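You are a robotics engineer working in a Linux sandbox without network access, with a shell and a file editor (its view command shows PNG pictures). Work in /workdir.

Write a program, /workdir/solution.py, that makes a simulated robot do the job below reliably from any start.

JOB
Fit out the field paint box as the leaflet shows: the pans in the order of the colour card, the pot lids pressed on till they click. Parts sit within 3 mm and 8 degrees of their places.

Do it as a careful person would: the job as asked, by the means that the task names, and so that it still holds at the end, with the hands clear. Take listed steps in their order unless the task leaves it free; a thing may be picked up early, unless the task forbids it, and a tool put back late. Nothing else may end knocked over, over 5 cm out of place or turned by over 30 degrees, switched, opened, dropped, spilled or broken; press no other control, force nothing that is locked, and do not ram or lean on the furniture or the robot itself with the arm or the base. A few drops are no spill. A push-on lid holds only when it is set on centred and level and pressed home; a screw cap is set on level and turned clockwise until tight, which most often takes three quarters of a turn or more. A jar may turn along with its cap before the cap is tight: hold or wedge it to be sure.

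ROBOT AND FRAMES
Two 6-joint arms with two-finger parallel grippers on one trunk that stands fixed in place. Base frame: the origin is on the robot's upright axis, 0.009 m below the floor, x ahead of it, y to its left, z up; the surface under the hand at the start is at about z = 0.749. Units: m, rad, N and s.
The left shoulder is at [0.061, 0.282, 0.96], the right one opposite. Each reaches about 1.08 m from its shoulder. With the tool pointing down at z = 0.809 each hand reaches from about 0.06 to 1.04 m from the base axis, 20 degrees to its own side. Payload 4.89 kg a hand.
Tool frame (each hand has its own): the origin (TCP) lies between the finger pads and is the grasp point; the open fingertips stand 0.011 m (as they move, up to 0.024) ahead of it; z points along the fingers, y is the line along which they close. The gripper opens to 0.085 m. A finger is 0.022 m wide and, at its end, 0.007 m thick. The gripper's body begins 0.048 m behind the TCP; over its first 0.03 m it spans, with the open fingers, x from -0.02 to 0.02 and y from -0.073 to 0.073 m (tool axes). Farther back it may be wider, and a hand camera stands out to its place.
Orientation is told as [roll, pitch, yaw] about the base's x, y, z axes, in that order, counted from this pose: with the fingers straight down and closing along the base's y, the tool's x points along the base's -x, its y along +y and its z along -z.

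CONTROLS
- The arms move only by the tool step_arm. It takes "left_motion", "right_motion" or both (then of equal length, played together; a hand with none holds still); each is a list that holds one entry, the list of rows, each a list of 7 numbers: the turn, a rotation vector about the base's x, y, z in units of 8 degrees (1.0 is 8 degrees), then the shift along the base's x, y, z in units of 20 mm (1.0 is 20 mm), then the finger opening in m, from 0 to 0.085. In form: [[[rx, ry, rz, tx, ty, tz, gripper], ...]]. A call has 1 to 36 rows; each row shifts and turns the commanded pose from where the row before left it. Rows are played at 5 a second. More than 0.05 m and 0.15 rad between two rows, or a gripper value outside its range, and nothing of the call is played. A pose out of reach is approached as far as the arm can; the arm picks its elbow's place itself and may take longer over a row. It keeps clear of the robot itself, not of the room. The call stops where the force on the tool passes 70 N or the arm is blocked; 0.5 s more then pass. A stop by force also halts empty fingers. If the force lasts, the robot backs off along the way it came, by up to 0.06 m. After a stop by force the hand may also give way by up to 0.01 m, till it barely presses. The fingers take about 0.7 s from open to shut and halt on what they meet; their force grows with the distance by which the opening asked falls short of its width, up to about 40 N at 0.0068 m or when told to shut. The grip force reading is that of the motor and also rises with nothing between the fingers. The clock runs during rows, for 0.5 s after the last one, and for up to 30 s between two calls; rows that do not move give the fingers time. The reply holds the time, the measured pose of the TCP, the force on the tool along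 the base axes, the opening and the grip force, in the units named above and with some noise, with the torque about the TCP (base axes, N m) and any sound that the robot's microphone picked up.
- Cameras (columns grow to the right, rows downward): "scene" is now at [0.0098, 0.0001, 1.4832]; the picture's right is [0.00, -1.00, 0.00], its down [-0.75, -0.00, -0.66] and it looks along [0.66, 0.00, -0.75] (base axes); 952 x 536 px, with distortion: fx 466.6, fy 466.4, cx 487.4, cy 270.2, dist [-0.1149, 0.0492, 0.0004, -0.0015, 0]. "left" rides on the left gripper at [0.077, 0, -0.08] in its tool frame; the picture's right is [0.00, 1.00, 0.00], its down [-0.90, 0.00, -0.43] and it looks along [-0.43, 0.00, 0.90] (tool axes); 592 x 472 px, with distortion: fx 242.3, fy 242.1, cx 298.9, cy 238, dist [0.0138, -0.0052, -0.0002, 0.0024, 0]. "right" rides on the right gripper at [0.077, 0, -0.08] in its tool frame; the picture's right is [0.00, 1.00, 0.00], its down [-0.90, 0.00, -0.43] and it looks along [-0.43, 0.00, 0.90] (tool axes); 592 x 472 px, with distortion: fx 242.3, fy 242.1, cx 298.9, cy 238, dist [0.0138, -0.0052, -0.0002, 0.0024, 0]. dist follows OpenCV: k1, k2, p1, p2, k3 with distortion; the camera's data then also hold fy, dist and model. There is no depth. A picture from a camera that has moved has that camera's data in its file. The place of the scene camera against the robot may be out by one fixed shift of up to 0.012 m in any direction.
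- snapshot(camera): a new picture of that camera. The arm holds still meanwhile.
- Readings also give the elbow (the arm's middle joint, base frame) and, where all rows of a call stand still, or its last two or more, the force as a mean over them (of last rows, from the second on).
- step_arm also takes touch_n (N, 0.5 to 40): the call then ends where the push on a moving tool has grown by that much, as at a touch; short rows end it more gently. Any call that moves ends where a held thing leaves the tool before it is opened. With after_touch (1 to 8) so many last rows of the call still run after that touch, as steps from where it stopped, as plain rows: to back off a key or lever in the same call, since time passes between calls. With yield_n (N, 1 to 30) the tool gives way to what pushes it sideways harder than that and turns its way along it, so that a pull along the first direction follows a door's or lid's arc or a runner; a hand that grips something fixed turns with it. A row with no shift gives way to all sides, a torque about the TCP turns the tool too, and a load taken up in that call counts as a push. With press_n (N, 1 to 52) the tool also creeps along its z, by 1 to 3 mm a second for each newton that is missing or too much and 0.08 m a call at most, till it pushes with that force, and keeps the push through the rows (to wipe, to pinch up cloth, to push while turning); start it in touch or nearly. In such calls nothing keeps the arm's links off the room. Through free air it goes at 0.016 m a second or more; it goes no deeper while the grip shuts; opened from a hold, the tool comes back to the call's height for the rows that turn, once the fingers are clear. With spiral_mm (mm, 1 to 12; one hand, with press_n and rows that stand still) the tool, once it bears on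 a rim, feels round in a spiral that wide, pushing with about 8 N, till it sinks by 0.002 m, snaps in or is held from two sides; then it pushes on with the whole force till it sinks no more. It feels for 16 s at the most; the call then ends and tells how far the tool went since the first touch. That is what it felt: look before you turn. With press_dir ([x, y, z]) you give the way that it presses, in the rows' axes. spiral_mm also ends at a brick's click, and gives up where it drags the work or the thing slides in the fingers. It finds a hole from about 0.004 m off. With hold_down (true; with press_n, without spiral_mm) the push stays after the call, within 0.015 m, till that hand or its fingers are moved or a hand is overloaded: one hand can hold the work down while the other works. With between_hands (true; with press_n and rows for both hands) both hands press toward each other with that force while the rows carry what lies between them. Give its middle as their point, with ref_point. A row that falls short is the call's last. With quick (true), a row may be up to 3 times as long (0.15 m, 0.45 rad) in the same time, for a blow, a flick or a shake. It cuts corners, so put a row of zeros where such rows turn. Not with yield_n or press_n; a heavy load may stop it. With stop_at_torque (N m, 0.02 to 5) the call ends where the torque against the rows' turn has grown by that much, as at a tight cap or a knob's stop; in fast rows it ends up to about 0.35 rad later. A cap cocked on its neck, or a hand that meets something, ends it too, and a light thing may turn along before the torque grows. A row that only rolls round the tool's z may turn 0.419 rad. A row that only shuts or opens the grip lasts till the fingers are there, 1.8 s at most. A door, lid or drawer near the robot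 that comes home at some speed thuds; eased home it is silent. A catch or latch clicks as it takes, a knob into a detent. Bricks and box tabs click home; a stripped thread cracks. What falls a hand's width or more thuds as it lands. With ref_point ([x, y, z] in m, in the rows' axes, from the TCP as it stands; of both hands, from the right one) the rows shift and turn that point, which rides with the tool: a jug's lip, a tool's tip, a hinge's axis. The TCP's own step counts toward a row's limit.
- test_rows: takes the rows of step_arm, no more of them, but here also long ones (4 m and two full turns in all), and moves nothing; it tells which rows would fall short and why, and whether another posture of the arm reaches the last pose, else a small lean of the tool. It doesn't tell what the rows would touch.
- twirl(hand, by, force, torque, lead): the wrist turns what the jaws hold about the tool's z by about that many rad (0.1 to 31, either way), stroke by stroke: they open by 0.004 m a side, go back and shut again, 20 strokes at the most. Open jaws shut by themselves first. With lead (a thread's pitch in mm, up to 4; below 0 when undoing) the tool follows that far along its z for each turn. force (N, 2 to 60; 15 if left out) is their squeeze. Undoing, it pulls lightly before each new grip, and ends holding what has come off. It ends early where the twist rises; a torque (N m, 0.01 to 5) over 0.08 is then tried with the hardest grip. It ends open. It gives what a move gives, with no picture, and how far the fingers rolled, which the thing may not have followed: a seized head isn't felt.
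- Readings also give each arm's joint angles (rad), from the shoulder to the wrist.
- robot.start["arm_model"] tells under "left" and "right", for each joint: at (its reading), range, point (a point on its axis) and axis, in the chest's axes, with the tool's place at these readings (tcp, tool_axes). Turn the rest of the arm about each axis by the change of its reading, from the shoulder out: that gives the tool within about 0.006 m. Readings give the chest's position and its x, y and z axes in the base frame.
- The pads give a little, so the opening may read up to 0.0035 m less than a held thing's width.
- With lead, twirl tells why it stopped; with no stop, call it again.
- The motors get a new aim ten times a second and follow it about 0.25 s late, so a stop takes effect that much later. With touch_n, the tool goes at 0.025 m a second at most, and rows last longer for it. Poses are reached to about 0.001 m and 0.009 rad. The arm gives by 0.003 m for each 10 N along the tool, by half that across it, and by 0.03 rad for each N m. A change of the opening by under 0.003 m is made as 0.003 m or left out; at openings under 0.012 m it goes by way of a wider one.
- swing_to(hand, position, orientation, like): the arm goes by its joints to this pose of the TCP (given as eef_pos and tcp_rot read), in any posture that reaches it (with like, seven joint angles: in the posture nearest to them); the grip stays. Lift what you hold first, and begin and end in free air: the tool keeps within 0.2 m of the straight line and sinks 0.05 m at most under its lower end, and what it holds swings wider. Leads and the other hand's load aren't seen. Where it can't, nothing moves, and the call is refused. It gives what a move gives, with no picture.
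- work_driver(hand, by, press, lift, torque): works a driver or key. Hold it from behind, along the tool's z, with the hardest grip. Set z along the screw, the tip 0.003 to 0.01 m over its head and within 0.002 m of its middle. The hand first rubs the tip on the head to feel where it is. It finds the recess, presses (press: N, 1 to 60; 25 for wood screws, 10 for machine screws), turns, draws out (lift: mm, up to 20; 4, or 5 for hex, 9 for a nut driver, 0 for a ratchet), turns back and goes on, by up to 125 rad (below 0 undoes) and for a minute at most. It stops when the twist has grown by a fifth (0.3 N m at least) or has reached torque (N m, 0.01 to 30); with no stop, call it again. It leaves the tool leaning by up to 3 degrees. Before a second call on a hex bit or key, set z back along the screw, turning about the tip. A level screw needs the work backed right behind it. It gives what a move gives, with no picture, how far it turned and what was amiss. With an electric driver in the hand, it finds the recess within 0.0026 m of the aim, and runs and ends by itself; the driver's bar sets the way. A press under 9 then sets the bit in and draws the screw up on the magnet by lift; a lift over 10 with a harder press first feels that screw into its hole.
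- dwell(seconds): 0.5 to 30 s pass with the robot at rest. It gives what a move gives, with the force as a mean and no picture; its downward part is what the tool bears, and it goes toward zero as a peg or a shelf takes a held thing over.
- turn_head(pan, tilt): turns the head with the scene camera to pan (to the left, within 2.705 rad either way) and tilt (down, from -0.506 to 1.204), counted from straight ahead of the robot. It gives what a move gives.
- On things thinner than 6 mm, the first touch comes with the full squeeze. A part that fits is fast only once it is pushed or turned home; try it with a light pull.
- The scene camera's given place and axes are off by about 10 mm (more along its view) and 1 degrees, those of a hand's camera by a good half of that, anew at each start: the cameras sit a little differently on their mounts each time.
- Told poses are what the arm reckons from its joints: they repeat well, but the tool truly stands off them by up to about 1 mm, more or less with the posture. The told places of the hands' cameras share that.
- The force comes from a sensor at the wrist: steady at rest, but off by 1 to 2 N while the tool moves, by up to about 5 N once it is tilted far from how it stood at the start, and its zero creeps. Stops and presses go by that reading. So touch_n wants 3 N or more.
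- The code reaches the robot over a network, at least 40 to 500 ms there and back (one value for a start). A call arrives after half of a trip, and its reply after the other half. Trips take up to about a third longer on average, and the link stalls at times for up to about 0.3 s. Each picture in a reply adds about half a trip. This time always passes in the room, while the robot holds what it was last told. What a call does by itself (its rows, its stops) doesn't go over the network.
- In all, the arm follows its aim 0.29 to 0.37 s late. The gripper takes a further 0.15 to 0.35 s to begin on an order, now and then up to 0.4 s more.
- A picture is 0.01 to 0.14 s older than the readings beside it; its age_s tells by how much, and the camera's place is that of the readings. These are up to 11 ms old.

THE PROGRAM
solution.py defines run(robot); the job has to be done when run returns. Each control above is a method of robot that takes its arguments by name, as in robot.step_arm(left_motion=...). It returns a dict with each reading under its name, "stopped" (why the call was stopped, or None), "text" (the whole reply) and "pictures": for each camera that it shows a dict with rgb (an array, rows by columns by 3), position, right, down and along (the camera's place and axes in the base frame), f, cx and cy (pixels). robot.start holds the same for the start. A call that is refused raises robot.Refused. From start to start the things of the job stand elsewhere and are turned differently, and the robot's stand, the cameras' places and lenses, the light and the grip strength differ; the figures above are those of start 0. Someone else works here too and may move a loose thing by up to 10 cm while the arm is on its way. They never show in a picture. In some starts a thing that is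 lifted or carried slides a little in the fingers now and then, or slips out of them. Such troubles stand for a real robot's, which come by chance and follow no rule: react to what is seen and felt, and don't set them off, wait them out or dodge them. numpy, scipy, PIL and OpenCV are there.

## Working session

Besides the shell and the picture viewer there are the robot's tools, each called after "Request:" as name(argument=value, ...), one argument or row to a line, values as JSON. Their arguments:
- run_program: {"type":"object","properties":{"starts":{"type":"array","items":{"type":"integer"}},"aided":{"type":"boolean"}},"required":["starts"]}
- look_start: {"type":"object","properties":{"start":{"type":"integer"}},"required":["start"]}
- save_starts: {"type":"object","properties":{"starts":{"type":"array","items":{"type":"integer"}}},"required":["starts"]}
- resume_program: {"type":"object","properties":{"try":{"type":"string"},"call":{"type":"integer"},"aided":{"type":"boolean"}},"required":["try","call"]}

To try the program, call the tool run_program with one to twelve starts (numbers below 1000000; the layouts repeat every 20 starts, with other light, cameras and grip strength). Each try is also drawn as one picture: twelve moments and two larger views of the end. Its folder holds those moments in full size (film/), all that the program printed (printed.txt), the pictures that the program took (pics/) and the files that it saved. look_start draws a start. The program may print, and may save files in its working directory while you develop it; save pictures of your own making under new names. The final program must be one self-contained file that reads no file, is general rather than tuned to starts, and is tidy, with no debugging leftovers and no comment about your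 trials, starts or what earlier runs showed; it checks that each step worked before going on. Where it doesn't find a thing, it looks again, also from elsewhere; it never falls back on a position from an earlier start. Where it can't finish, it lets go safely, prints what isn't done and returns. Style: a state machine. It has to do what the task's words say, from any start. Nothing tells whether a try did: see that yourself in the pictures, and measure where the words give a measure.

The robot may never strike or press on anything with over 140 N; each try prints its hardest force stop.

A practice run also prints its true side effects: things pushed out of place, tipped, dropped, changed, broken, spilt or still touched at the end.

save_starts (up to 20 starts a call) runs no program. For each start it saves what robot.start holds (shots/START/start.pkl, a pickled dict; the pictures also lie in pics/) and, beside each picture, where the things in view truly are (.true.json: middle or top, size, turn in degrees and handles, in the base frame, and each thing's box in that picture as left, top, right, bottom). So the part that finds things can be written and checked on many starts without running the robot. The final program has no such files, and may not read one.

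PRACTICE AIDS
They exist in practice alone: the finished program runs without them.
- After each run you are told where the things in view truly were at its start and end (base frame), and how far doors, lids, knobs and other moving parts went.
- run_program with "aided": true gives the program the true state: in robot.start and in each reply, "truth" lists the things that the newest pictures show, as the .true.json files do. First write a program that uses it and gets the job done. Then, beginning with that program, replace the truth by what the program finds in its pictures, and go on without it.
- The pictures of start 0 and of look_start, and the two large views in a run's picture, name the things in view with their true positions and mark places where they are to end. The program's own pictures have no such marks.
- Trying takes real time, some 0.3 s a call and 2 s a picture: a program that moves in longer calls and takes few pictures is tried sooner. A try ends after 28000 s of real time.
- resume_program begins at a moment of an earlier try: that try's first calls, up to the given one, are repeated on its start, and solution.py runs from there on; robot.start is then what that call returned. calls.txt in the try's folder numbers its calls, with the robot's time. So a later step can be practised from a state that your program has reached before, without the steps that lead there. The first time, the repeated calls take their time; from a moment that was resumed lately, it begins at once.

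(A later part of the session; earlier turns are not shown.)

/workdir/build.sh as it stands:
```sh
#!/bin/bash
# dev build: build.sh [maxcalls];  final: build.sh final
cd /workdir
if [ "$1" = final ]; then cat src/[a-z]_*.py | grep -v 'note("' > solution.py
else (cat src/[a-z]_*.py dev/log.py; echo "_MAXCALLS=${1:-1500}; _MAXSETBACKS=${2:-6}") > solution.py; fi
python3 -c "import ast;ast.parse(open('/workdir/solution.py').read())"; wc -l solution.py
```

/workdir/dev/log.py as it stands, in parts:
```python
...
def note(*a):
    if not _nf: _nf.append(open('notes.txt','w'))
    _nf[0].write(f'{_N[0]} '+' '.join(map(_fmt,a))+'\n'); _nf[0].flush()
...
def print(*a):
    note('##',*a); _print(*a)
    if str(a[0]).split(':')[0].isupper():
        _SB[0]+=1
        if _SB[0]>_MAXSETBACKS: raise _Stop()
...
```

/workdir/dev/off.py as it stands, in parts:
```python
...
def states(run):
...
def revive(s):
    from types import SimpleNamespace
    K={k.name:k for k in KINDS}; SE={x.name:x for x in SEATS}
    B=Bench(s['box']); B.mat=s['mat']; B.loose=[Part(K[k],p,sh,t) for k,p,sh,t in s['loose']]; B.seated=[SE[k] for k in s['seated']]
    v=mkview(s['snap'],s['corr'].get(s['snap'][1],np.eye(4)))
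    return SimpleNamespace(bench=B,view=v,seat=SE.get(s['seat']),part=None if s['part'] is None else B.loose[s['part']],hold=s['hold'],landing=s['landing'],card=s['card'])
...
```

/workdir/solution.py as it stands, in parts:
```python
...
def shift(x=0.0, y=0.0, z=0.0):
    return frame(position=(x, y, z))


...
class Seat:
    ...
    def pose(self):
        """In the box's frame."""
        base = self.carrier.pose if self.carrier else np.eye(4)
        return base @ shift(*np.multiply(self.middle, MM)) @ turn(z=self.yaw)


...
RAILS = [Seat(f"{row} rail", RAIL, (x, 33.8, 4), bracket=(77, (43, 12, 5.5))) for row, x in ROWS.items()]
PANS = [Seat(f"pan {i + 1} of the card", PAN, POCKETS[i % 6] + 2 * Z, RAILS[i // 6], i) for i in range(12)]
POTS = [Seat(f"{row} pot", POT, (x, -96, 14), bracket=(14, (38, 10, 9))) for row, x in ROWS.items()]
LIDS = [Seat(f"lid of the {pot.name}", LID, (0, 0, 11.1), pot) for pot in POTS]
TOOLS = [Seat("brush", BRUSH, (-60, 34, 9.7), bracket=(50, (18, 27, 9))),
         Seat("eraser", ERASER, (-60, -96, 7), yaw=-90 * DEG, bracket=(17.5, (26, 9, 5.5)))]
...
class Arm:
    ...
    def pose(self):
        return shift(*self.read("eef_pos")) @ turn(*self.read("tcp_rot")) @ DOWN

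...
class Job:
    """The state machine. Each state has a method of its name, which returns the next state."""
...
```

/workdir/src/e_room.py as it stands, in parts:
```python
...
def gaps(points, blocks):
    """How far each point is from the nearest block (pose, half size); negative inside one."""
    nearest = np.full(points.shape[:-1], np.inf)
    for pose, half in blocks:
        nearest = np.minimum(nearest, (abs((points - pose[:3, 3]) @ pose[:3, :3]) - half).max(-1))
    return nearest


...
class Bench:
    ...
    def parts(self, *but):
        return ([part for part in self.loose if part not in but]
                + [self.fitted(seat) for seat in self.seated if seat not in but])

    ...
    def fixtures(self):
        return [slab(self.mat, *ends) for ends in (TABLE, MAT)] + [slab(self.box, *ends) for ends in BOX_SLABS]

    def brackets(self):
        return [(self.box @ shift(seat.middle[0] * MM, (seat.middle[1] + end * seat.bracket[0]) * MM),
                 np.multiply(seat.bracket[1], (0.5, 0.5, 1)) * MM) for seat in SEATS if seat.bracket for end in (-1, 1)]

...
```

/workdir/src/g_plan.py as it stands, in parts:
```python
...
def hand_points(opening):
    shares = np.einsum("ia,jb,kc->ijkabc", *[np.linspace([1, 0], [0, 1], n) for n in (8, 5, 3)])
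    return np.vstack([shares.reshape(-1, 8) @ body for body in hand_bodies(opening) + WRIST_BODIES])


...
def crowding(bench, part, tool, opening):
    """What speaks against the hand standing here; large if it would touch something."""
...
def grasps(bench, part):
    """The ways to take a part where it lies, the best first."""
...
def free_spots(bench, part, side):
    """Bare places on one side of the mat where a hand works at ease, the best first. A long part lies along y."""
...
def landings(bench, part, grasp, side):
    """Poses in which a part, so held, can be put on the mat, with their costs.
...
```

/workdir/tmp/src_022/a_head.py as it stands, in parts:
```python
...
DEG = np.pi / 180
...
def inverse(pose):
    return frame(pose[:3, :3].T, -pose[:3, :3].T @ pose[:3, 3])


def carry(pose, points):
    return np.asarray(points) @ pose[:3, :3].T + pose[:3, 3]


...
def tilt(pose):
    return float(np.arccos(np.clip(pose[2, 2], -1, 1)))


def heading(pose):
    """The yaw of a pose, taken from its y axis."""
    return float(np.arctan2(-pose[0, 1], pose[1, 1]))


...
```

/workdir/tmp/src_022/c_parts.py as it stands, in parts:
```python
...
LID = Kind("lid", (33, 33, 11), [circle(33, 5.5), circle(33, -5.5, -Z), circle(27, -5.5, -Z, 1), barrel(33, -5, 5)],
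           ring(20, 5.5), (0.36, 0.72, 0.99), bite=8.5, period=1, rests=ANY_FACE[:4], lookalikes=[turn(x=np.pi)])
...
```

```bash
cd /workdir && cat > dev/faults2.py <<'E'


_ss=Job.sight_seat; _G={}
def _sight(j,view):
    if not _G:
        odd=int(abs(j.link.robot.start["left_eef_pos"][0])*1e4)%2
        _G['jam']=[RAILS[odd],PANS[3+4*odd],POTS[odd],LIDS[odd],TOOLS[odd]]
        _G['slide']=[RAILS[1-odd],PANS[1],PANS[9],POTS[1-odd],TOOLS[1-odd]]
    g=_ss(j,view)
    if j.hold is None or j.tries[j.seat]!=1: return g
    if j.seat in _G['jam']: note('FAULT jam',j.seat.name,'hover',j.arm.pose[2,3]*1000); return g@shift(0.007,0.007)
    if j.seat in _G['slide']: note('FAULT slide',j.seat.name,'hover',j.arm.pose[2,3]*1000); return shift(z=-0.0022)@g
    return g
Job.sight_seat=_sight
E
./build.sh 1500 30 && cat dev/faults2.py >> solution.py
```

```text
1671 solution.py
```

Request:
run_program(
  starts=[74,97],
)

```text
start 74: the program ran to its end; ended at 1756 s after 853 calls; force stops 0; side effects: none; picture: runs/025_start74/film.png
truly, at the start (base frame, m): pan rail middle [0.702, 0.246, 0.747], turned -87.0 degrees; pan rail middle [0.713, -0.315, 0.747], turned 92.0 degrees; yellow watercolour pan middle [0.405, -0.151, 0.741], turned 88.0 degrees; orange watercolour pan middle [0.554, 0.383, 0.75], turned -166.0 degrees; red watercolour pan middle [0.417, -0.293, 0.741], turned 167.0 degrees; pink watercolour pan middle [0.504, 0.277, 0.75], turned -114.0 degrees; purple watercolour pan middle [0.398, 0.242, 0.741], turned -110.0 degrees; blue watercolour pan middle [0.402, 0.039, 0.741], turned 147.0 degrees; teal watercolour pan middle [0.404, 0.171, 0.741], turned -20.0 degrees; green watercolour pan middle [0.662, -0.347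, 0.75], turned -179.0 degrees; beige watercolour pan middle [0.492, 0.326, 0.75], turned 100.0 degrees; brown watercolour pan middle [0.525, -0.261, 0.75], turned -130.0 degrees; grey watercolour pan middle [0.567, -0.336, 0.75], turned -80.0 degrees; black watercolour pan middle [0.426, -0.011, 0.744], turned 156.0 degrees; water pot middle [0.63, 0.18, 0.757], turned -96.0 degrees; water pot middle [0.717, -0.196, 0.757], turned -62.0 degrees
truly, at the end (base frame, m): pan rail middle [0.595, 0.019, 0.753], turned 91.0 degrees; pan rail middle [0.534, 0.017, 0.753], turned -89.0 degrees; yellow watercolour pan middle [0.594, 0.084, 0.759], turned 91.0 degrees; orange watercolour pan middle [0.594, 0.058, 0.759], turned -89.0 degrees; red watercolour pan middle [0.595, 0.032, 0.759], turned -89.0 degrees; pink watercolour pan middle [0.595, 0.006, 0.759], turned -89.0 degrees; purple watercolour pan middle [0.595, -0.02, 0.759], turned -89.0 degrees; blue watercolour pan middle [0.596, -0.046, 0.759], turned -89.0 degrees; teal watercolour pan middle [0.534, 0.082, 0.759], turned -89.0 degrees; green watercolour pan middle [0.534, 0.056, 0.759], turned 91.0 degrees; beige watercolour pan middle [0.534, 0.03, 0.759], turned -89.0 degrees; brown watercolour pan middle [0.534, 0.004, 0.759], turned -90.0 degrees; grey watercolour pan middle [0.535, -0.022, 0.759], turned 91.0 degrees; black watercolour pan middle [0.535, -0.047, 0.759], turned 91.0 degrees; water pot middle [0.535, -0.112, 0.763], turned 1.0 degrees; water pot middle [0.596, -0.111, 0.763], turned 1.0 degrees
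INSERT: the left arm stopped in row 25 (left hand): the held thing left the tool; the commanded pose is now the measured one
PICK: the fingers did not close on the rail
INSERT: the right arm stopped in row 9 (right hand): the held thing left the tool; the commanded pose is now the measured one
PICK: the fingers did not close on the pan
CHECK: the pan 8 of the card does not sit right
INSERT: the near pot does not go in
INSERT: the left arm stopped in row 11 (left hand): the held thing left the tool; the commanded pose is now the measured one
PICK: the left arm stopped in row 5 (left hand): the held thing left the tool; the commanded pose is now the measured one
INSPECT: the pan 7 of the card is not as it should be
The paint box is fitted out.
real 1478 cpu 424

start 97: the program ran to its end; ended at 2428 s after 1437 calls; force stops 0; side effects: none; picture: runs/025_start97/film.png
truly, at the start (base frame, m): pan rail middle [0.733, 0.31, 0.759], turned -88.0 degrees; pan rail middle [0.572, -0.384, 0.759], turned 90.0 degrees; yellow watercolour pan middle [0.354, -0.31, 0.758], turned -82.0 degrees; orange watercolour pan middle [0.429, 0.201, 0.762], turned 115.0 degrees; red watercolour pan middle [0.337, -0.104, 0.753], turned -77.0 degrees; pink watercolour pan middle [0.495, 0.188, 0.762], turned -156.0 degrees; purple watercolour pan middle [0.369, 0.143, 0.753], turned -75.0 degrees; blue watercolour pan middle [0.432, -0.182, 0.762], turned -83.0 degrees; teal watercolour pan middle [0.362, 0.259, 0.753], turned 172.0 degrees; green watercolour pan middle [0.492, -0.314, 0.762], turned -2.0 degrees; beige watercolour pan middle [0.395, 0.327, 0.755], turned 179.0 degrees; brown watercolour pan middle [0.33, -0.261, 0.753], turned -95.0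 degrees; grey watercolour pan middle [0.454, -0.296, 0.762], turned -172.0 degrees; black watercolour pan middle [0.487, 0.394, 0.762], turned 102.0 degrees; water pot middle [0.641, 0.227, 0.769], turned -61.0 degrees; water pot middle [0.706, -0.297, 0.769], turned 123.0 degrees
truly, at the end (base frame, m): pan rail middle [0.538, 0.03, 0.765], turned 86.0 degrees; pan rail middle [0.477, 0.034, 0.765], turned 86.0 degrees; yellow watercolour pan middle [0.543, 0.095, 0.771], turned -94.0 degrees; orange watercolour pan middle [0.541, 0.069, 0.771], turned -94.0 degrees; red watercolour pan middle [0.539, 0.045, 0.773], turned -4.0 degrees; pink watercolour pan middle [0.538, 0.017, 0.771], turned -94.0 degrees; purple watercolour pan middle [0.536, -0.009, 0.771], turned 86.0 degrees; blue watercolour pan middle [0.533, -0.034, 0.771], turned 86.0 degrees; teal watercolour pan middle [0.482, 0.099, 0.771], turned -94.0 degrees; green watercolour pan middle [0.481, 0.073, 0.771], turned 86.0 degrees; beige watercolour pan middle [0.576, 0.207, 0.764], turned -71.0 degrees; brown watercolour pan middle [0.477, 0.021, 0.771], turned -94.0 degrees; grey watercolour pan middle [0.475, -0.004, 0.771], turned -94.0 degrees; black watercolour pan middle [0.472, -0.031, 0.771], turned -94.0 degrees; water pot middle [0.468, -0.095, 0.775], turned -4.0 degrees; water pot middle [0.529, -0.099, 0.775], turned 176.0 degrees
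CHECK: the far rail does not sit right
CHECK: the pan 4 of the card does not sit right
INSERT: the far pot does not go in
PRESS_LID: the lid is not on its pot
PLAN: no hand can take the lid
PLAN: no hand can take the lid
PLAN: no hand can take the lid
PLAN: no hand can take the lid
PLAN: no hand can take the lid
PLAN: no hand can take the lid
PLAN: no hand can take the lid
PLAN: no hand can take the lid
PLAN: no hand can take the lid
PLAN: no hand can take the lid
PLAN: no hand can take the lid
PLAN: no hand can take the lid
PLAN: no hand can take the lid
PLAN: no hand can take the lid
PLAN: no hand can take the lid
INSPECT: the pan 3 of the card is not as it should be
Not done: pan 3 of the card, pan 9 of the card, lid of the far pot, lid of the near pot
real 2367 cpu 915
```

```bash
cd /workdir/dev && python3 s.py 025_start97 | cut -c1-125 | awk 'NR<=150'; cat v.py
```

```text
== 025_start97
   36 found pan 0.97 [-116.07 321.13 -4.95] 90.00
   70 found pan 0.99 [-113.85 -316.29 -2.85] 21.61
   80 box 0.99 2725.88 [1.51 -0.01 0.49]
   80 FAULT jam far rail hover 819.90
   82 lowered [-0.40 -0.14 4.48] [-0.70 -0.90 0.40] True
   83 nudge {'yield_n': 2} [-0.26 -0.14 4.48] [-0.50 -2.30 10.80]
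   86 box 1.00 2572.00 [1.56 -0.11 0.45]
   86 FAULT jam far rail hover 821.00
   88 lowered [0.50 -0.10 4.45] [0.00 -0.30 0.30] True
   89 nudge {'spiral_mm': 3} [-0.10 5.42 1.95] [-0.50 0.00 0.00]
   92 box 0.97 2701.22 [2.21 -0.22 0.41]
   92 sits far rail 1 0.30 [0.47 0.24 1.22 0.31 0.23 -0.68]
   104 box 1.00 5212.55 [2.35 -0.49 0.49]
   104 sits far rail 4 0.28 [1.43 0.77 1.06 0.21 -0.80 0.58]
   104 ## CHECK: the far rail does not sit right
   117 box 0.99 5708.06 [2.41 -0.34 0.25]
   117 found rail 0.95 [53.57 45.99 6.74] 2.12
   118 plan far rail left yaw 0.26 lean 2.12  0
   126 box 1.00 722.70 [2.30 -0.32 0.46]
   131 box 1.00 1427.22 [2.45 -0.45 0.39]
   141 box 1.00 1700.79 [1.44 -0.10 0.08]
   141 FAULT slide near rail hover 819.80
   143 lowered [-0.41 0.33 2.25] [-0.60 0.10 0.40] True
   144 nudge {'yield_n': 2} [-0.25 0.37 2.15] [-2.40 0.80 9.20]
   147 FAULT slide near rail hover 818.80
   149 lowered [-0.20 0.51 2.15] [-0.10 -0.10 0.70] True
   150 nudge {'yield_n': 2} [-0.10 0.61 2.05] [0.10 0.90 10.80]
   153 box 0.99 2005.06 [1.44 -0.32 -0.12]
   160 top [[0.92 29.55] [0.09 115.13]]
   162 plan None left yaw -16.20 lean 0.00 aside 0
   185 aside 0.93 [-0.31 -0.29 0.51]
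   191 top [[0.77 104.04] [0.04 103.14]]
   193 plan None left yaw 89.64 lean 0.00 aside 0
   216 aside 0.93 [-0.20 -0.21 0.67]
   222 top [[0.60 104.42] [0.04 101.88]]
   224 plan None left yaw -89.89 lean 0.00 aside 0
   247 aside 0.93 [-0.04 -0.71 0.20]
   253 top [[0.82 103.62] [0.03 102.65]]
   255 plan None left yaw 89.70 lean 0.00 aside 0
   278 aside 0.93 [-0.07 -0.03 0.70]
   284 top [[0.80 104.40] [0.04 102.34]]
   286 plan None left yaw -89.81 lean 0.00 aside 0
   309 aside 0.93 [-0.21 -0.45 0.98]
   315 top [[0.66 104.19] [0.05 102.17]]
   317 plan None left yaw -89.68 lean 0.00 aside 0
   340 aside 0.93 [-0.28 0.09 0.75]
   346 top [[0.61 104.56] [0.02 102.35]]
   348 plan None left yaw 89.51 lean 0.00 aside 0
   371 aside 0.93 [-0.01 -0.70 0.93]
   377 top [[0.66 104.17] [0.03 101.99]]
   379 plan None left yaw 89.71 lean 0.00 aside 0
   402 aside 0.94 [0.18 0.16 0.97]
   408 top [[0.90 103.44] [0.00 101.73]]
   410 plan None left yaw -89.74 lean 0.00 aside 0
   433 aside 0.93 [0.83 0.24 0.58]
   439 top [[0.71 104.08] [0.05 102.57]]
   441 plan None left yaw 89.63 lean 0.00 aside 0
   464 aside 0.93 [0.23 0.21 0.59]
   470 top [[0.64 104.73] [0.06 102.98]]
   472 plan None left yaw 89.73 lean 0.00 aside 0
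   495 aside 0.93 [-0.04 -0.37 0.72]
   501 top [[0.65 104.21] [0.07 102.69]]
   503 plan None left yaw 89.61 lean 0.00 aside 0
   526 aside 0.93 [-0.21 -0.41 0.66]
   532 top [[0.71 104.27] [0.06 102.26]]
   534 plan None left yaw -89.82 lean 0.00 aside 0
   557 aside 0.93 [0.40 -0.44 0.19]
   563 top [[0.64 104.34] [0.07 103.08]]
   565 plan None left yaw 89.66 lean 0.00 aside 0
   588 aside 0.93 [-0.35 -0.16 0.89]
   594 top [[0.65 103.76] [0.04 102.83]]
   596 plan None left yaw 89.78 lean 0.00 aside 0
   619 aside 0.94 [0.05 -0.32 0.74]
   625 top [[0.70 103.70] [0.08 102.69]]
   627 plan None left yaw 89.84 lean 0.00 aside 0
   650 aside 0.93 [0.49 -0.44 0.84]
   655 plan pan 1 of the card right yaw 8.23 lean 1.61 aside 2
   678 aside 0.99 [-0.29 -0.27 0.25]
   687 box 1.00 2287.48 [1.48 -0.49 -0.01]
   692 box 1.00 2263.74 [1.32 -0.24 0.17]
   702 box 0.98 2514.59 [2.37 -0.17 0.40]
   702 FAULT slide pan 2 of the card hover 825.60
   704 lowered [0.85 -0.03 2.47] [0.30 -0.20 1.80] True
   705 nudge {'yield_n': 2} [0.85 0.03 2.38] [-1.70 -2.30 8.40]
   708 box 0.98 2493.63 [2.41 -0.23 0.50]
   708 FAULT slide pan 2 of the card hover 825.60
   710 lowered [-0.19 0.13 2.18] [0.00 -0.30 1.90] True
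   711 nudge {'yield_n': 2} [-0.04 0.02 2.08] [-1.60 0.10 9.20]
   714 box 0.99 2626.60 [2.19 -0.25 0.51]
   724 box 1.00 2661.85 [1.32 -0.50 0.15]
   729 box 1.00 2780.42 [1.42 -0.42 0.06]
   739 box 0.98 2825.31 [2.57 -0.16 0.31]
   739 FAULT jam pan 4 of the card hover 825.10
   741 lowered [0.18 0.02 7.06] [0.40 -0.80 1.60] True
   742 nudge {'yield_n': 2} [0.12 -0.14 6.65] [0.10 -0.70 9.20]
   745 box 0.99 2932.83 [2.40 -0.06 0.27]
   745 FAULT jam pan 4 of the card hover 824.70
   747 lowered [0.22 -0.32 7.41] [0.10 -0.80 1.90] True
   748 nudge {'spiral_mm': 3} [1.81 -1.34 4.70] [-0.80 -1.90 8.10]
   751 box 0.99 2974.31 [2.39 -0.18 0.24]
   751 FAULT jam pan 4 of the card hover 825.70
   753 lowered [0.14 0.24 5.04] [0.60 -0.60 1.30] True
   754 nudge {'yield_n': 2} [0.78 -0.31 5.04] [0.20 -0.90 9.10]
   757 box 0.99 2962.72 [2.34 -0.17 0.29]
   757 FAULT jam pan 4 of the card hover 825.80
   759 lowered [0.35 0.11 5.10] [0.10 -0.50 1.60] True
   760 nudge {'spiral_mm': 3} [-1.49 -1.31 2.90] [0.50 -2.70 9.10]
   763 box 0.99 2902.45 [2.40 -0.19 0.43]
   763 sits pan 4 of the card 1 0.28 [-0.69 -1.34 0.12 -0.06 -0.07 2.47]
   775 box 1.00 5321.17 [2.47 -0.47 0.45]
   775 sits pan 4 of the card 4 0.19 [0.41 0.16 -1.01 -0.02 -2.56 -0.05]
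   775 ## CHECK: the pan 4 of the card does not sit right
   788 box 1.00 5796.49 [2.39 -0.47 0.46]
   788 found pan 1.00 [53.26 26.35 15.62] 0.00
   797 box 0.99 2895.47 [2.36 -0.23 0.52]
   802 box 1.00 2900.21 [2.46 -0.27 0.48]
   811 box 0.98 2611.83 [2.34 -0.25 0.46]
   816 box 1.00 2974.82 [2.38 -0.34 0.54]
   826 box 1.00 2209.13 [1.43 -0.13 0.20]
   831 box 1.00 2139.13 [1.46 -0.42 0.21]
   837 gripped 0.10 21.40 [-1.30 -0.50 5.70] [0.67 -0.02 0.65]
   841 box 1.00 1101.31 [2.44 -0.42 0.24]
   846 box 0.99 1445.68 [2.49 -0.40 0.33]
   856 box 0.99 1591.50 [1.58 -0.45 -0.20]
   861 box 0.98 1890.88 [1.66 -0.18 0.19]
   870 box 1.00 1932.60 [1.46 -0.42 -0.23]
   870 FAULT slide pan 10 of the card hover 826.00
   872 lowered [0.14 0.07 2.52] [-1.10 0.40 0.60] True
   873 nudge {'yield_n': 2} [0.15 0.12 2.42] [0.30 1.90 9.40]
   876 box 0.98 1926.88 [1.37 -0.57 0.11]
   876 FAULT slide pan 10 of the card hover 825.70
   878 lowered [0.33 -0.41 2.39] [-0.50 0.30 0.80] True
   879 nudge {'yield_n': 2} [0.37 0.04 2.29] [-0.60 -0.80 9.80]
   882 box 0.99 1962.41 [1.52 -0.31 0.14]
   882 FAULT slide pan 10 of the card hover 826.20
   884 lowered [0.35 -0.55 2.35] [-1.20 0.20 0.70] True
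   885 nudge {'yield_n': 2} [0.44 -0.24 2.25] [-2.90 -0.90 9.90]
   888 box 0.98 2169.59 [1.67 -0.16 0.04]
   897 box 1.00 2192.97 [1.61 -0.14 -0.15]
   902 box 0.99 2363.28 [1.50 -0.05 -0.00]
   912 box 1.00 2054.92 [2.54 -0.22 0.20]
   917 box 0.99 2220.19 [2.54 -0.29 0.37]
   927 box 1.00 911.01 [1.34 -0.38 0.39]
   927 FAULT jam far pot hover 829.40
   929 lowered [0.06 -0.14 7.04] [-0.80 0.20 1.00] True
   930 nudge {'yield_n': 2} [0.30 0.16 7.03] [-0.70 -0.80 10.00]
   933 FAULT jam far pot hover 829.80
   935 lowered [-0.05 0.32 7.27] [-1.00 0.60 1.00] True
   936 nudge {'spiral_mm': 3} [0.02 -2.95 6.87] [1.60 1.40 9.10]
"""v.py run call call ... : show the snapshots taken at (or just before) these calls; z = zoom on fingers"""
from off import *
run=sys.argv[1]; S=snaps(run); ims=[]; zoom='z' in sys.argv
for a in sys.argv[2:]:
    if a=='z': continue
    s=[s for s in S if s[0]<=int(a)][-1]; im=cv2.imread(s[2]['file'])[::-1,::-1,::-1]
    if zoom: im=cv2.resize(im[110:268,195:393],(592,472),interpolation=cv2.INTER_CUBIC)
    im=cv2.resize(np.ascontiguousarray(im),(592,472)); cv2.putText(im,f'{s[0]} {s[1]}',(5,20),0,.7,(255,255,0),2); ims.append(im)
save(tile(ims,min(3,len(ims))))
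```

```bash
cd /workdir/dev && grep -n " way " ../runs/025_start97/notes.txt | sed -n 4,10p; grep " way " ../runs/022_start51/notes.txt | sed -n 3,9p; cat off.py; sed -n 1,30p bm.py; python3 v.py 025_start97 176 182 188 191 195 201
```

```text
73:160 way 10.99 0.00 90.00
81:191 way 11.43 0.44 90.00
89:222 way 11.44 0.45 90.00
97:253 way 11.43 0.44 90.00
105:284 way 11.44 0.44 90.00
113:315 way 11.43 0.44 90.00
121:346 way 11.43 0.44 90.00
107 way 7.98 2.66 0.00
107 way 8.00 2.66 0.00
107 way 8.02 2.66 0.00
107 way 8.16 2.66 0.00
107 way 8.18 2.66 0.00
107 way 8.28 2.66 0.00
107 way 11.53 0.24 90.00
"""offline helpers"""
import sys,glob,pickle,os,json,time
SRC=sorted(glob.glob('/workdir/src/[a-z]_*.py'))
for f in SRC: exec(compile(open(f).read(),f,'exec'))
np.set_printoptions(suppress=True,linewidth=170,precision=2)
def readlog(run):
    out=[]
    with open(f'/workdir/runs/{run}/log.pkl','rb') as f:
        while True:
            try: out.append(pickle.load(f))
            except EOFError: return out
def snaps(run):
    """[(call number, camera, picture, reading)]"""
    out=[];rd=None
    files=sorted((p for p in glob.glob(f'/workdir/runs/{run}/pics/*.png') if not os.path.basename(p).startswith('000_')),key=lambda p:int(os.path.basename(p).split('_')[0]))
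    k=0
    for n,(name,kw,rep) in enumerate(readlog(run)):
        if isinstance(rep,dict) and 't' in rep: rd={**(rd or {}),**rep}
        if name=='snapshot':
            c=kw['camera']; p=dict(rep['pictures'][c]); assert c in files[k]
            p['file']=files[k]; k+=1; out.append((n,c,p,rd))
    return out
def mkview(s,corr=np.eye(4)):
    n,c,p,rd=s
    v=View(dict(p,rgb=cv2.imread(p['file'])[...,::-1]),corr); v.cam=c
    if c!='scene':
        v.tool=shift(*rd[c+'_eef_pos'])@turn(*rd[c+'_tcp_rot'])@DOWN
        v=v.behind(carry(v.tool,hand_bodies(rd[c+'_gripper_width'])),3)
    return v
def survey(run):
    S=snaps(run); out={}
    out['scene']=mkview(S[0])
    for h in ('left','right'):
        corr,box=pickle.load(open(f'/workdir/runs/{run}/{h}.pkl','rb'))
        out[h]=box,[mkview(s,corr) for s in S if s[1]==h]
    return out
def truth(n):
    T={}
    for f in sorted(glob.glob(f'/workdir/shots/{n%20}/pics/000_*.true.json')):
        for t in json.load(open(f))['things']: T[(t['name'],tuple(t['centre']))]=t
    return list(T.values())
def save(im,name='a'):
    cv2.imwrite(f'/workdir/tmp/{name}.png',np.clip(im,0,255).astype(np.uint8)[...,::-1] if im.ndim==3 else np.clip(im,0,255).astype(np.uint8))
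def tile(ims,cols):
    ims=list(ims)+[np.zeros_like(ims[0])]*(-len(ims)%cols)
    return np.vstack([np.hstack(ims[i:i+cols]) for i in range(0,len(ims),cols)])
note=print
def states(run):
    out={}
    with open(f'/workdir/runs/{run}/states.pkl','rb') as f:
        while True:
            try: s=pickle.load(f); out[s['n']]=s
            except EOFError: break
    for s in snaps(run):
        if s[0] in out: out[s[0]]['snap']=s
    return out
def revive(s):
    from types import SimpleNamespace
    K={k.name:k for k in KINDS}; SE={x.name:x for x in SEATS}
    B=Bench(s['box']); B.mat=s['mat']; B.loose=[Part(K[k],p,sh,t) for k,p,sh,t in s['loose']]; B.seated=[SE[k] for k in s['seated']]
    v=mkview(s['snap'],s['corr'].get(s['snap'][1],np.eye(4)))
    return SimpleNamespace(bench=B,view=v,seat=SE.get(s['seat']),part=None if s['part'] is None else B.loose[s['part']],hold=s['hold'],landing=s['landing'],card=s['card'])
def overlay(v,edges,pose,w=45,k=4,text=''):
    u=v.project(pose[:3,3]).round()
    im=cv2.resize(cv2.getRectSubPix(((v.rgb/255)**.75*255).astype(np.uint8),(2*w+1,2*w+1),tuple(u)),None,fx=k,fy=k,interpolation=cv2.INTER_CUBIC)
    m=match(edges,pose,v,1.5)
    for p,d in zip(m.pixels,m.distinct*np.clip(1.8-abs(m.offsets),0,1)): cv2.circle(im,tuple(((p-u+w+.5)*k).astype(int).tolist()),2,(255-255*d,255*d,0),-1)
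    im=np.ascontiguousarray(cv2.resize(im,(364,364),interpolation=cv2.INTER_AREA)[::-1,::-1]); cv2.putText(im,text,(3,15),0,.5,(255,255,0),1)
    return im
def job(r):
    j=Job.__new__(Job); j.bench,j.part,j.seat,j.hold,j.card=r.bench,r.part,r.seat,r.hold,r.card
    return j
def vw(S,n): return mkview(S[n]['snap'],S[n]['corr'].get(S[n]['snap'][1],np.eye(4)))
"""bm.py run:call ... : redo the search that followed this call"""
from off import *
import off
def case(run,n0):
    S=states(run); ns=[]
    for n in S:
        if n>n0 and 'search' in S[n]['stack']: ns.append(n)
        elif ns: break
    ns=ns[:4]; r=revive(S[ns[-1]]); V=[vw(S,n) for n in ns]
    aims=[carry(v.pose@turn(x=12*DEG),0.21*Z) for v in V]; mid=np.mean(aims,0); mid[2]=r.bench.mat[2,3]
    return r,V,mid
def search(r,V,mid):
    j=job(r); tiles = grid((-0.15, -0.15), (0.151, 0.151), TILE).reshape(-1, 3); k=len(r.bench.loose)
    for thorough in (True,): j.take_stock(V, mid + tiles[np.linalg.norm(tiles, axis=1) < 0.14], thorough)
    return r.bench.loose[k:]
if __name__=='__main__':
    ims=[]; off.note=lambda *a: None
    for a in sys.argv[2:]:
        run,n0=a.split(':'); run=run if '_' in run else '017_start'+run
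        r,V,mid=case(run,int(n0)); t=time.time(); miss=[k.name for k in KINDS if r.bench.missing(k)]; P=search(r,V,mid)
        print(a,miss,[(p.kind.name,round(float(p.share),2),(carry(inverse(r.bench.box),p.place)*1000).round().tolist(),round(tilt(p.pose)/DEG),round(p.length/p.kind.top_edges(p.pose)[:,LENGTH].sum())) for p in P],round(time.time()-t),flush=True)
        for p in P: ims.append(overlay(best_views(V,p.place)[0],p.kind.upper_edges(p.pose),p.pose,w=110 if p.kind in(RAIL,BRUSH) else 45,text=a))
    if ims: save(tile(ims,min(5,len(ims))),sys.argv[1])
```

View /workdir/tmp/a.png

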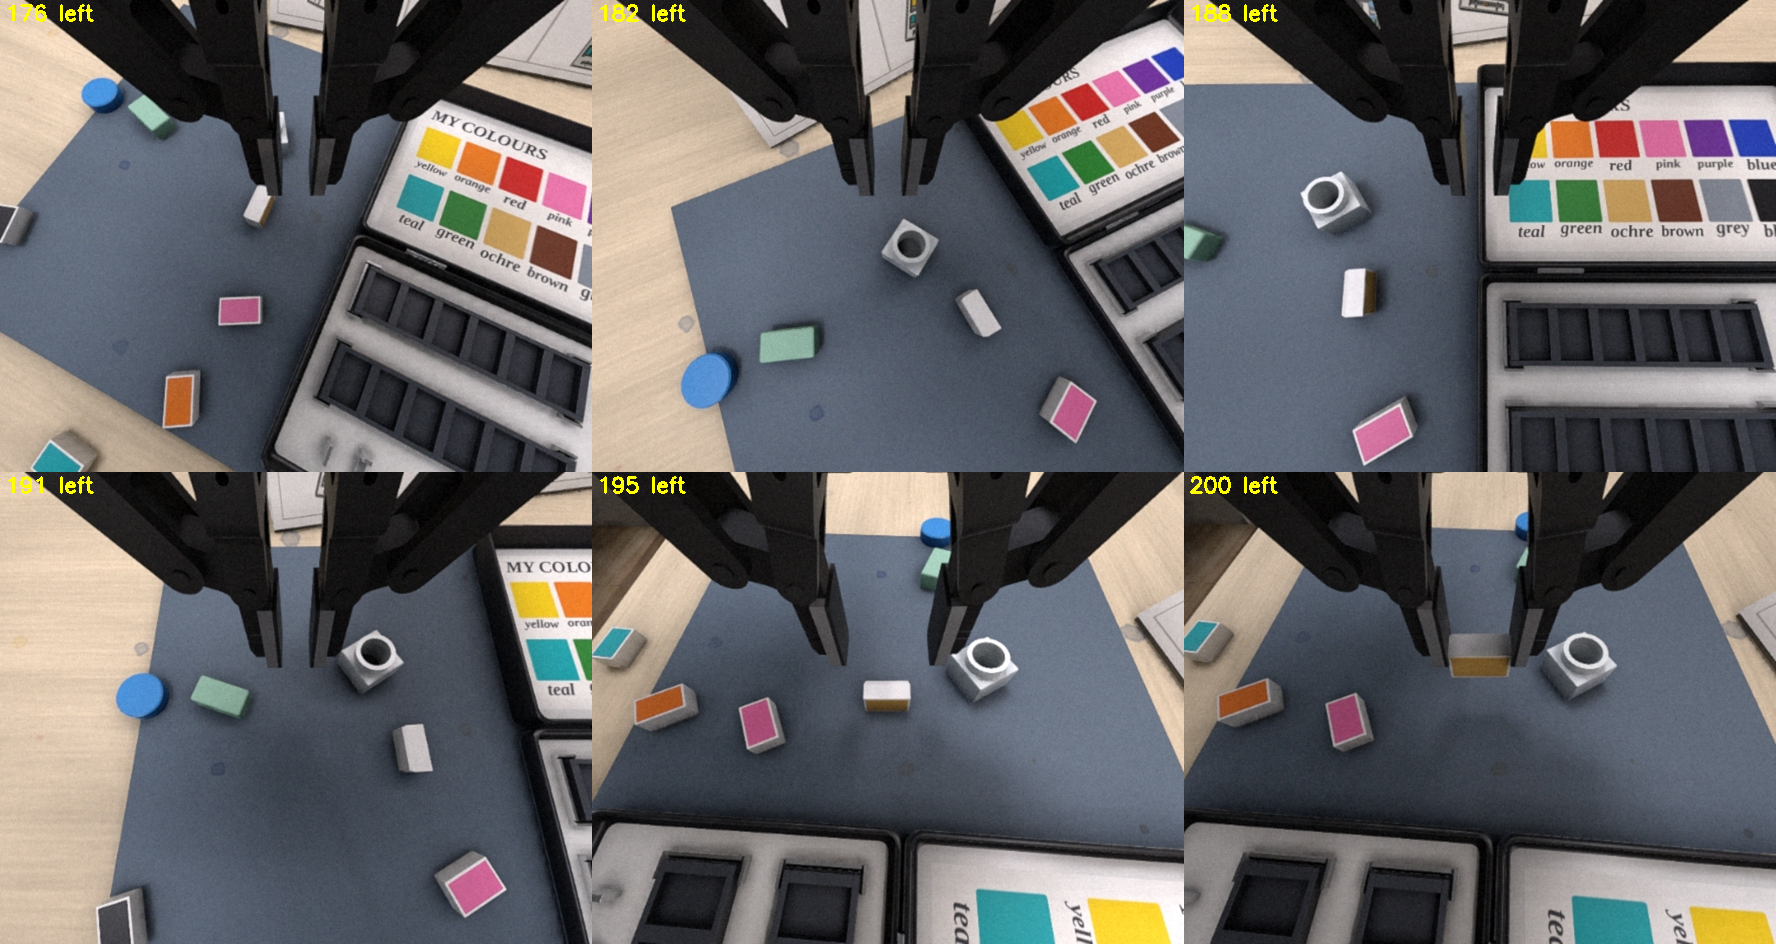

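```bash
cd /workdir/dev && export OMP_NUM_THREADS=1 && cat > t1.py <<'E'
from off import *
S=states('025_start97'); r=revive(S[195]); B=r.bench; p=r.part
print(carry(inverse(B.box),p.place)*1000, p.pose)
for g in grasps(B,p)[:14]:
    t=p.pose@g.tool; L=landings(B,p,g,1)
    pts=carry(t,hand_points(round(g.opening,4)))
    print(round(g.cost,2),'lean',round(180-tilt(t)/DEG),'yaw',round(heading(t)/DEG),'w',g.width,'crowd',round(crowding(B,p,t,g.opening),2),'fix',round(gaps(pts,B.fixtures()).min()*1000,1),'oth',round(gaps(pts,[o.block for o in B.parts(p)]).min()*1000,1),[(round(float(c),1),round(tilt(l)/DEG)) for c,l in L[:3]])
print(free_spots(B,p,1))
E
python3 t1.py; python3 s.py 025_start97 | cut -c1-125 | awk 'NR>150' | grep -v " box " | head -70
```

```text
[ 73.91 213.65   4.38] [[-1.    0.   -0.01  0.58]
 [ 0.01 -0.   -1.    0.21]
 [ 0.   -1.    0.    0.77]
 [ 0.    0.    0.    1.  ]]
0.44 lean 0 yaw 90 w 0.03 crowd 0.0 fix 14.1 oth 16.3 [(7.0, 90), (7.0, 90), (7.3, 90)]
0.46 lean 0 yaw -90 w 0.03 crowd 0.0 fix 14.1 oth 16.3 [(7.0, 90), (7.0, 90), (7.3, 90)]
0.69 lean 20 yaw 90 w 0.03 crowd 0.0 fix 8.9 oth 11.6 [(7.5, 90), (7.5, 90), (7.8, 90)]
0.69 lean 20 yaw 90 w 0.03 crowd 0.0 fix 10.0 oth 21.7 [(7.2, 90), (7.5, 90), (7.5, 90)]
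0.71 lean 20 yaw -90 w 0.03 crowd 0.0 fix 8.9 oth 11.6 [(7.5, 90), (7.6, 90), (7.8, 90)]
0.71 lean 20 yaw -90 w 0.03 crowd 0.0 fix 10.0 oth 21.7 [(7.2, 90), (7.4, 90), (7.5, 90)]
1.21 lean 35 yaw 90 w 0.03 crowd 0.0 fix 7.4 oth 20.5 [(7.9, 90), (8.0, 90), (8.1, 90)]
1.21 lean 35 yaw 90 w 0.03 crowd 0.0 fix 6.6 oth 6.7 [(8.2, 90), (8.3, 90), (8.4, 90)]
1.22 lean 35 yaw -90 w 0.03 crowd 0.0 fix 7.4 oth 22.9 [(7.8, 90), (7.9, 90), (8.0, 90)]
1.22 lean 35 yaw -90 w 0.03 crowd 0.0 fix 6.6 oth 6.7 [(8.3, 90), (8.3, 90), (8.5, 90)]
1.71 lean 45 yaw 90 w 0.03 crowd 0.0 fix 4.9 oth 5.7 [(8.9, 90), (9.0, 90), (9.1, 90)]
1.72 lean 45 yaw -90 w 0.03 crowd 0.0 fix 5.5 oth 20.3 [(8.4, 90), (8.5, 90), (8.6, 90)]
2.33 lean 55 yaw 90 w 0.03 crowd 0.0 fix 3.1 oth 6.3 [(9.7, 90), (10.0, 90), (10.0, 90)]
21.96 lean 55 yaw -90 w 0.03 crowd 19.61 fix -0.3 oth 3.9 [(1.2, 0), (1.3, 0), (1.3, 0)]
[array([0.58, 0.27, 0.75]), array([0.58, 0.21, 0.75]), array([0.52, 0.27, 0.75])]
   939 FAULT jam far pot hover 830.00
   941 lowered [-0.01 -0.16 7.00] [-1.20 0.60 1.50] True
   942 nudge {'yield_n': 2} [0.14 -0.14 6.90] [-0.50 1.60 9.20]
   945 FAULT jam far pot hover 830.20
   947 lowered [0.78 -0.17 7.11] [-0.80 0.40 0.90] True
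   948 nudge {'spiral_mm': 3} [3.99 0.50 6.92] [-2.70 2.80 8.70]
   949 ## INSERT: the far pot does not go in
   969 aside 0.95 [-0.58 0.45 0.32]
   983 sits far pot 1 0.65 [-0.38 0.08 0.02 -0.11 0.73 0.43]
   993 FAULT slide near pot hover 835.20
   995 lowered [0.16 -0.08 6.34] [-0.50 0.00 0.20] True
   996 nudge {'yield_n': 2} [0.17 -0.07 2.33] [-2.10 -0.40 8.90]
   999 FAULT slide near pot hover 835.00
   1001 lowered [-0.10 0.01 1.95] [-1.00 0.30 0.70] True
   1002 nudge {'yield_n': 2} [-0.06 0.03 1.95] [-2.60 -0.10 10.20]
   1015 FAULT jam lid of the far pot hover 826.70
   1017 lowered [0.29 -0.13 7.78] [-0.50 0.60 1.30] True
   1018 nudge {'yield_n': 2} [0.69 0.07 7.48] [-1.40 -0.10 10.20]
   1021 FAULT jam lid of the far pot hover 825.90
   1023 lowered [0.32 0.31 7.53] [-0.60 0.60 1.20] True
   1024 nudge {'spiral_mm': 3} [-2.97 0.82 5.13] [-0.80 0.10 0.00]
   1027 in hand 0.80 [-0.24 -0.03 -0.51 -0.35 18.37 0.10]
   1027 FAULT jam lid of the far pot hover 826.70
   1029 lowered [0.24 0.37 7.13] [-1.20 0.30 1.00] True
   1030 nudge {'yield_n': 2} [0.73 1.52 6.74] [-2.80 -0.90 10.20]
   1033 FAULT jam lid of the far pot hover 827.20
   1035 lowered [-0.18 0.08 6.84] [-1.00 0.00 1.50] True
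   1036 nudge {'spiral_mm': 3} [3.59 6.84 1.96] [-1.00 -0.10 2.10]
   1043 ## PRESS_LID: the lid is not on its pot
   1056 found lid 0.98 [63.59 -57.66 10.12] 165.68
   1056 ## PLAN: no hand can take the lid
   1069 found lid 0.97 [63.87 -57.68 10.75] 165.05
   1069 ## PLAN: no hand can take the lid
   1082 found lid 0.98 [63.62 -57.71 10.41] 165.33
   1082 ## PLAN: no hand can take the lid
   1095 found lid 0.99 [63.51 -57.52 10.19] 165.49
   1095 ## PLAN: no hand can take the lid
   1108 found lid 0.98 [63.60 -57.54 10.43] 164.79
   1108 ## PLAN: no hand can take the lid
   1121 found lid 0.97 [63.75 -57.50 10.66] 165.17
   1121 ## PLAN: no hand can take the lid
   1134 found lid 0.98 [63.43 -57.63 9.85] 165.65
   1134 ## PLAN: no hand can take the lid
   1147 found lid 0.97 [63.09 -58.04 9.42] 165.86
   1147 ## PLAN: no hand can take the lid
   1160 found lid 0.98 [63.55 -57.51 10.12] 165.71
   1160 ## PLAN: no hand can take the lid
   1173 found lid 0.99 [63.67 -57.62 10.45] 165.10
   1173 ## PLAN: no hand can take the lid
   1186 found lid 0.99 [63.45 -57.70 9.83] 165.39
   1186 ## PLAN: no hand can take the lid
   1199 found lid 0.98 [63.38 -57.55 9.97] 165.26
   1199 ## PLAN: no hand can take the lid
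   1212 found lid 0.98 [63.50 -57.69 10.17] 165.49
   1212 ## PLAN: no hand can take the lid
   1225 found lid 0.98 [63.58 -57.56 10.35] 165.39
   1225 ## PLAN: no hand can take the lid
   1238 found lid 0.99 [63.65 -57.61 10.49] 165.20
   1238 ## PLAN: no hand can take the lid
   1251 found lid 0.98 [63.72 -57.68 10.26] 164.95
   1325 found brush 0.95 [-54.72 -354.48 0.34] 0.00
   1334 FAULT jam brush hover 827.10
   1336 lowered [-0.03 -0.23 6.86] [-0.30 0.20 0.90] True
   1337 nudge {'yield_n': 2} [0.05 -0.23 6.76] [0.40 1.30 9.70]
   1340 FAULT jam brush hover 827.40
   1342 lowered [0.60 0.23 6.98] [-0.20 0.10 0.80] True
   1343 nudge {'spiral_mm': 3} [-6.77 0.61 0.88] [-0.40 -0.10 1.70]
   1352 gripped -1.20 16.50 [-0.90 -0.40 0.70] [-0.25 -0.33 0.77]
   1356 FAULT slide eraser hover 831.40
   1358 lowered [0.12 0.52 2.73] [-0.70 -0.50 1.10] True
```

```bash
cd /workdir/dev && export OMP_NUM_THREADS=1 && awk '$1>1365' ../runs/025_start97/notes.txt | grep -v "sits pan [^3]" | cut -c1-130 | tail -22; python3 v.py 025_start97 775 802 1050 1053 1056 1410; cat > t2.py <<'E'
from off import *
S=states('025_start97'); ns=[n for n in S if n>1251][0]; r=revive(S[ns]); B=r.bench
p=next(p for p in B.loose if p.kind is LID and not p.upright)
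print(carry(inverse(B.box),p.place)*1000, (inverse(B.box)@p.pose)[:3,2])
for g in grasps(B,p)[:6]:
    t=p.pose@g.tool
    pts=carry(t,hand_points(round(g.opening,4)))
    print(round(g.cost,2),'lean',round(180-tilt(t)/DEG),'yaw',round(heading(t)/DEG),'fix',round(gaps(pts,B.fixtures()).min()*1000,1),'oth',round(gaps(pts,[o.block for o in B.parts(p)]).min()*1000,1),'br',round(gaps(pts,B.brackets()).min()*1000,1))
E
python3 t2.py; python3 s.py 025_start74 | cut -c1-125 | grep -v " box \|FAULT\|lowered\|nudge" | head -50;  python3 v.py 025_start97 775 802 1050 1053 1056 1410
```

```text
1368 box 1.00 256.11 [1.53 0.55 0.33]
1368 FAULT slide eraser hover 830.20
1370 lowered [0.32 -0.55 2.01] [-0.40 -1.10 0.90] True
1371 nudge {'yield_n': 2} [0.32 -0.63 2.01] [-2.20 1.20 11.30]
1374 box 1.00 306.50 [1.94 0.25 0.31]
1374 sits eraser 1 0.89 [0.35 -0.19 0.08 -0.19 -0.26 -0.01]
1398 box 1.00 6862.15 [2.65 0.46 0.41]
1398 sits pan 3 of the card 8 0.40 [0.18 1.12 2.21 11.91 -0.42 -4.27]
1398 sits far pot 8 0.89 [-0.13 0.64 0.34 -0.05 0.42 -0.14]
1398 sits near pot 8 0.88 [0.23 -0.21 0.05 -0.25 -0.68 -0.23]
1398 sits brush 8 0.64 [-0.75 -0.99 -1.29 -2.69 -0.05 2.08]
1398 sits eraser 8 0.93 [0.25 -0.42 -0.37 0.18 0.62 -0.08]
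1398 ## INSPECT: the pan 3 of the card is not as it should be
1410 box 1.00 4739.67 [2.60 0.46 0.36]
1410 found pan 0.95 [48.90 47.79 13.17] 90.00
1434 box 0.99 6758.06 [2.71 0.45 0.46]
1434 sits far pot 8 0.88 [-0.09 0.53 0.28 -0.24 0.25 -0.16]
1434 sits near pot 8 0.89 [0.03 -0.28 -0.04 -0.20 -0.28 -0.19]
1434 sits brush 8 0.62 [-0.92 -0.45 -1.43 -3.55 -0.06 2.06]
1434 sits eraser 8 0.91 [0.40 -0.63 -0.12 -0.12 0.09 -0.08]
1437 ## Not done: pan 3 of the card, pan 9 of the card, lid of the far pot, lid of the near pot
1437 ## real 2367 cpu 915
[ 63.72 -57.68  10.26] [-0.04  0.26 -0.97]
56.84 lean 59 yaw 135 fix 0.1 oth -4.0 br -0.7
68.95 lean 30 yaw -89 fix -2.1 oth 3.9 br 7.3
69.0 lean 30 yaw 91 fix -2.1 oth 3.9 br 7.3
70.13 lean 20 yaw -89 fix -2.2 oth 2.9 br 6.5
70.18 lean 20 yaw 91 fix -2.2 oth 2.9 br 6.5
71.2 lean 35 yaw 17 fix -0.8 oth -4.4 br -0.4
== 025_start74
   36 found rail 0.84 [155.08 259.69 -2.29] 0.00
   36 found pan 0.87 [-123.46 5.80 -5.38] 90.00
   36 found pan 0.86 [9.06 398.73 1.23] 0.00
   79 ## INSERT: the left arm stopped in row 25 (left hand): the held thing left the tool
   93 found rail 0.95 [48.88 42.80 7.12] 2.43
   94 plan far rail left yaw 83.46 lean 2.43  0
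   98 gripped -3.90 0.30 [0.10 0.70 4.80] [0.62 0.54 2.02]
   99 ## PICK: the fingers did not close on the rail
   112 found rail 0.97 [52.85 41.61 7.24] 2.35
   113 plan far rail left yaw -6.22 lean 2.35  0
   135 ## INSERT: the right arm stopped in row 9 (right hand): the held thing left the tool
   149 found rail 0.99 [113.33 -209.25 -2.49] 0.00
   170 top [[1.00 73.74] [0.14 113.92]]
   173 plan None left yaw -32.95 lean 0.00 aside 1
   196 aside 0.94 [-0.10 -0.76 0.77]
   202 top [[0.97 103.25] [0.09 103.73]]
   204 plan None left yaw -90.22 lean 55.00 aside 0
   227 aside 0.99 [0.44 0.15 0.72]
   324 in hand 0.70 [0.47 -0.43 1.93 -0.02 0.01 -0.04]
   340 gripped -4.00 0.00 [0.90 0.70 -0.40] [0.14 -0.24 -0.78]
   341 ## PICK: the fingers did not close on the pan
   354 found pan 0.99 [-128.67 130.11 -6.87] 0.00
   402 sits pan 8 of the card 1 0.21 [-0.99 0.39 0.28 0.48 0.32 -1.93]
   414 sits pan 8 of the card 4 0.22 [0.39 1.90 0.02 -0.42 -0.50 0.20]
   414 ## CHECK: the pan 8 of the card does not sit right
   428 found pan 1.00 [-6.75 80.50 15.86] 0.00
   502 in hand 0.67 [0.63 -0.34 0.00 -0.00 -0.01 -0.06]
   545 in hand 0.67 [0.04 0.09 0.00 -0.00 0.01 0.04]
   550 in hand 0.67 [0.22 -0.11 0.00 -0.00 0.01 -0.03]
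   558 ## INSERT: the near pot does not go in
   578 aside 0.94 [-0.11 0.75 0.78]
   622 ## INSERT: the left arm stopped in row 11 (left hand): the held thing left the tool
   636 found lid 0.96 [130.24 43.35 4.07] 180.00
   638 plan None left yaw 89.51 lean 55.00 aside 0
   661 aside 0.88 [1.73 -0.10 0.61]
   667 top [[0.36 95.13] [0.14 94.72]]
   669 plan None left yaw 88.67 lean 35.00 aside 0
   671 pre 0.97 [-0.43 -1.32 -0.02] 0.76
   692 aside 1.00 [0.29 0.24 -0.08]
   747 gripped -1.20 21.90 [1.10 0.10 -0.30] [0.06 -0.15 0.51]
   748 ## PICK: the left arm stopped in row 5 (left hand): the held thing left the tool
   762 found eraser 0.96 [79.89 375.10 1.13] 0.00
   767 gripped -1.20 22.10 [1.90 0.70 0.60] [0.21 0.21 0.53]
   771 in hand 0.67 [-0.04 0.02 0.00 -0.00 0.01 0.06]
   800 sits pan 7 of the card 8 0.92 [0.42 4.68 2.53 25.91 -0.60 -0.31]
   800 ## INSPECT: the pan 7 of the card is not as it should be
   812 found pan 0.93 [-15.04 104.00 13.23] 25.02
   813 plan pan 7 of the card left yaw -89.35 lean 25.02  0
   853 ## real 1478 cpu 424
```

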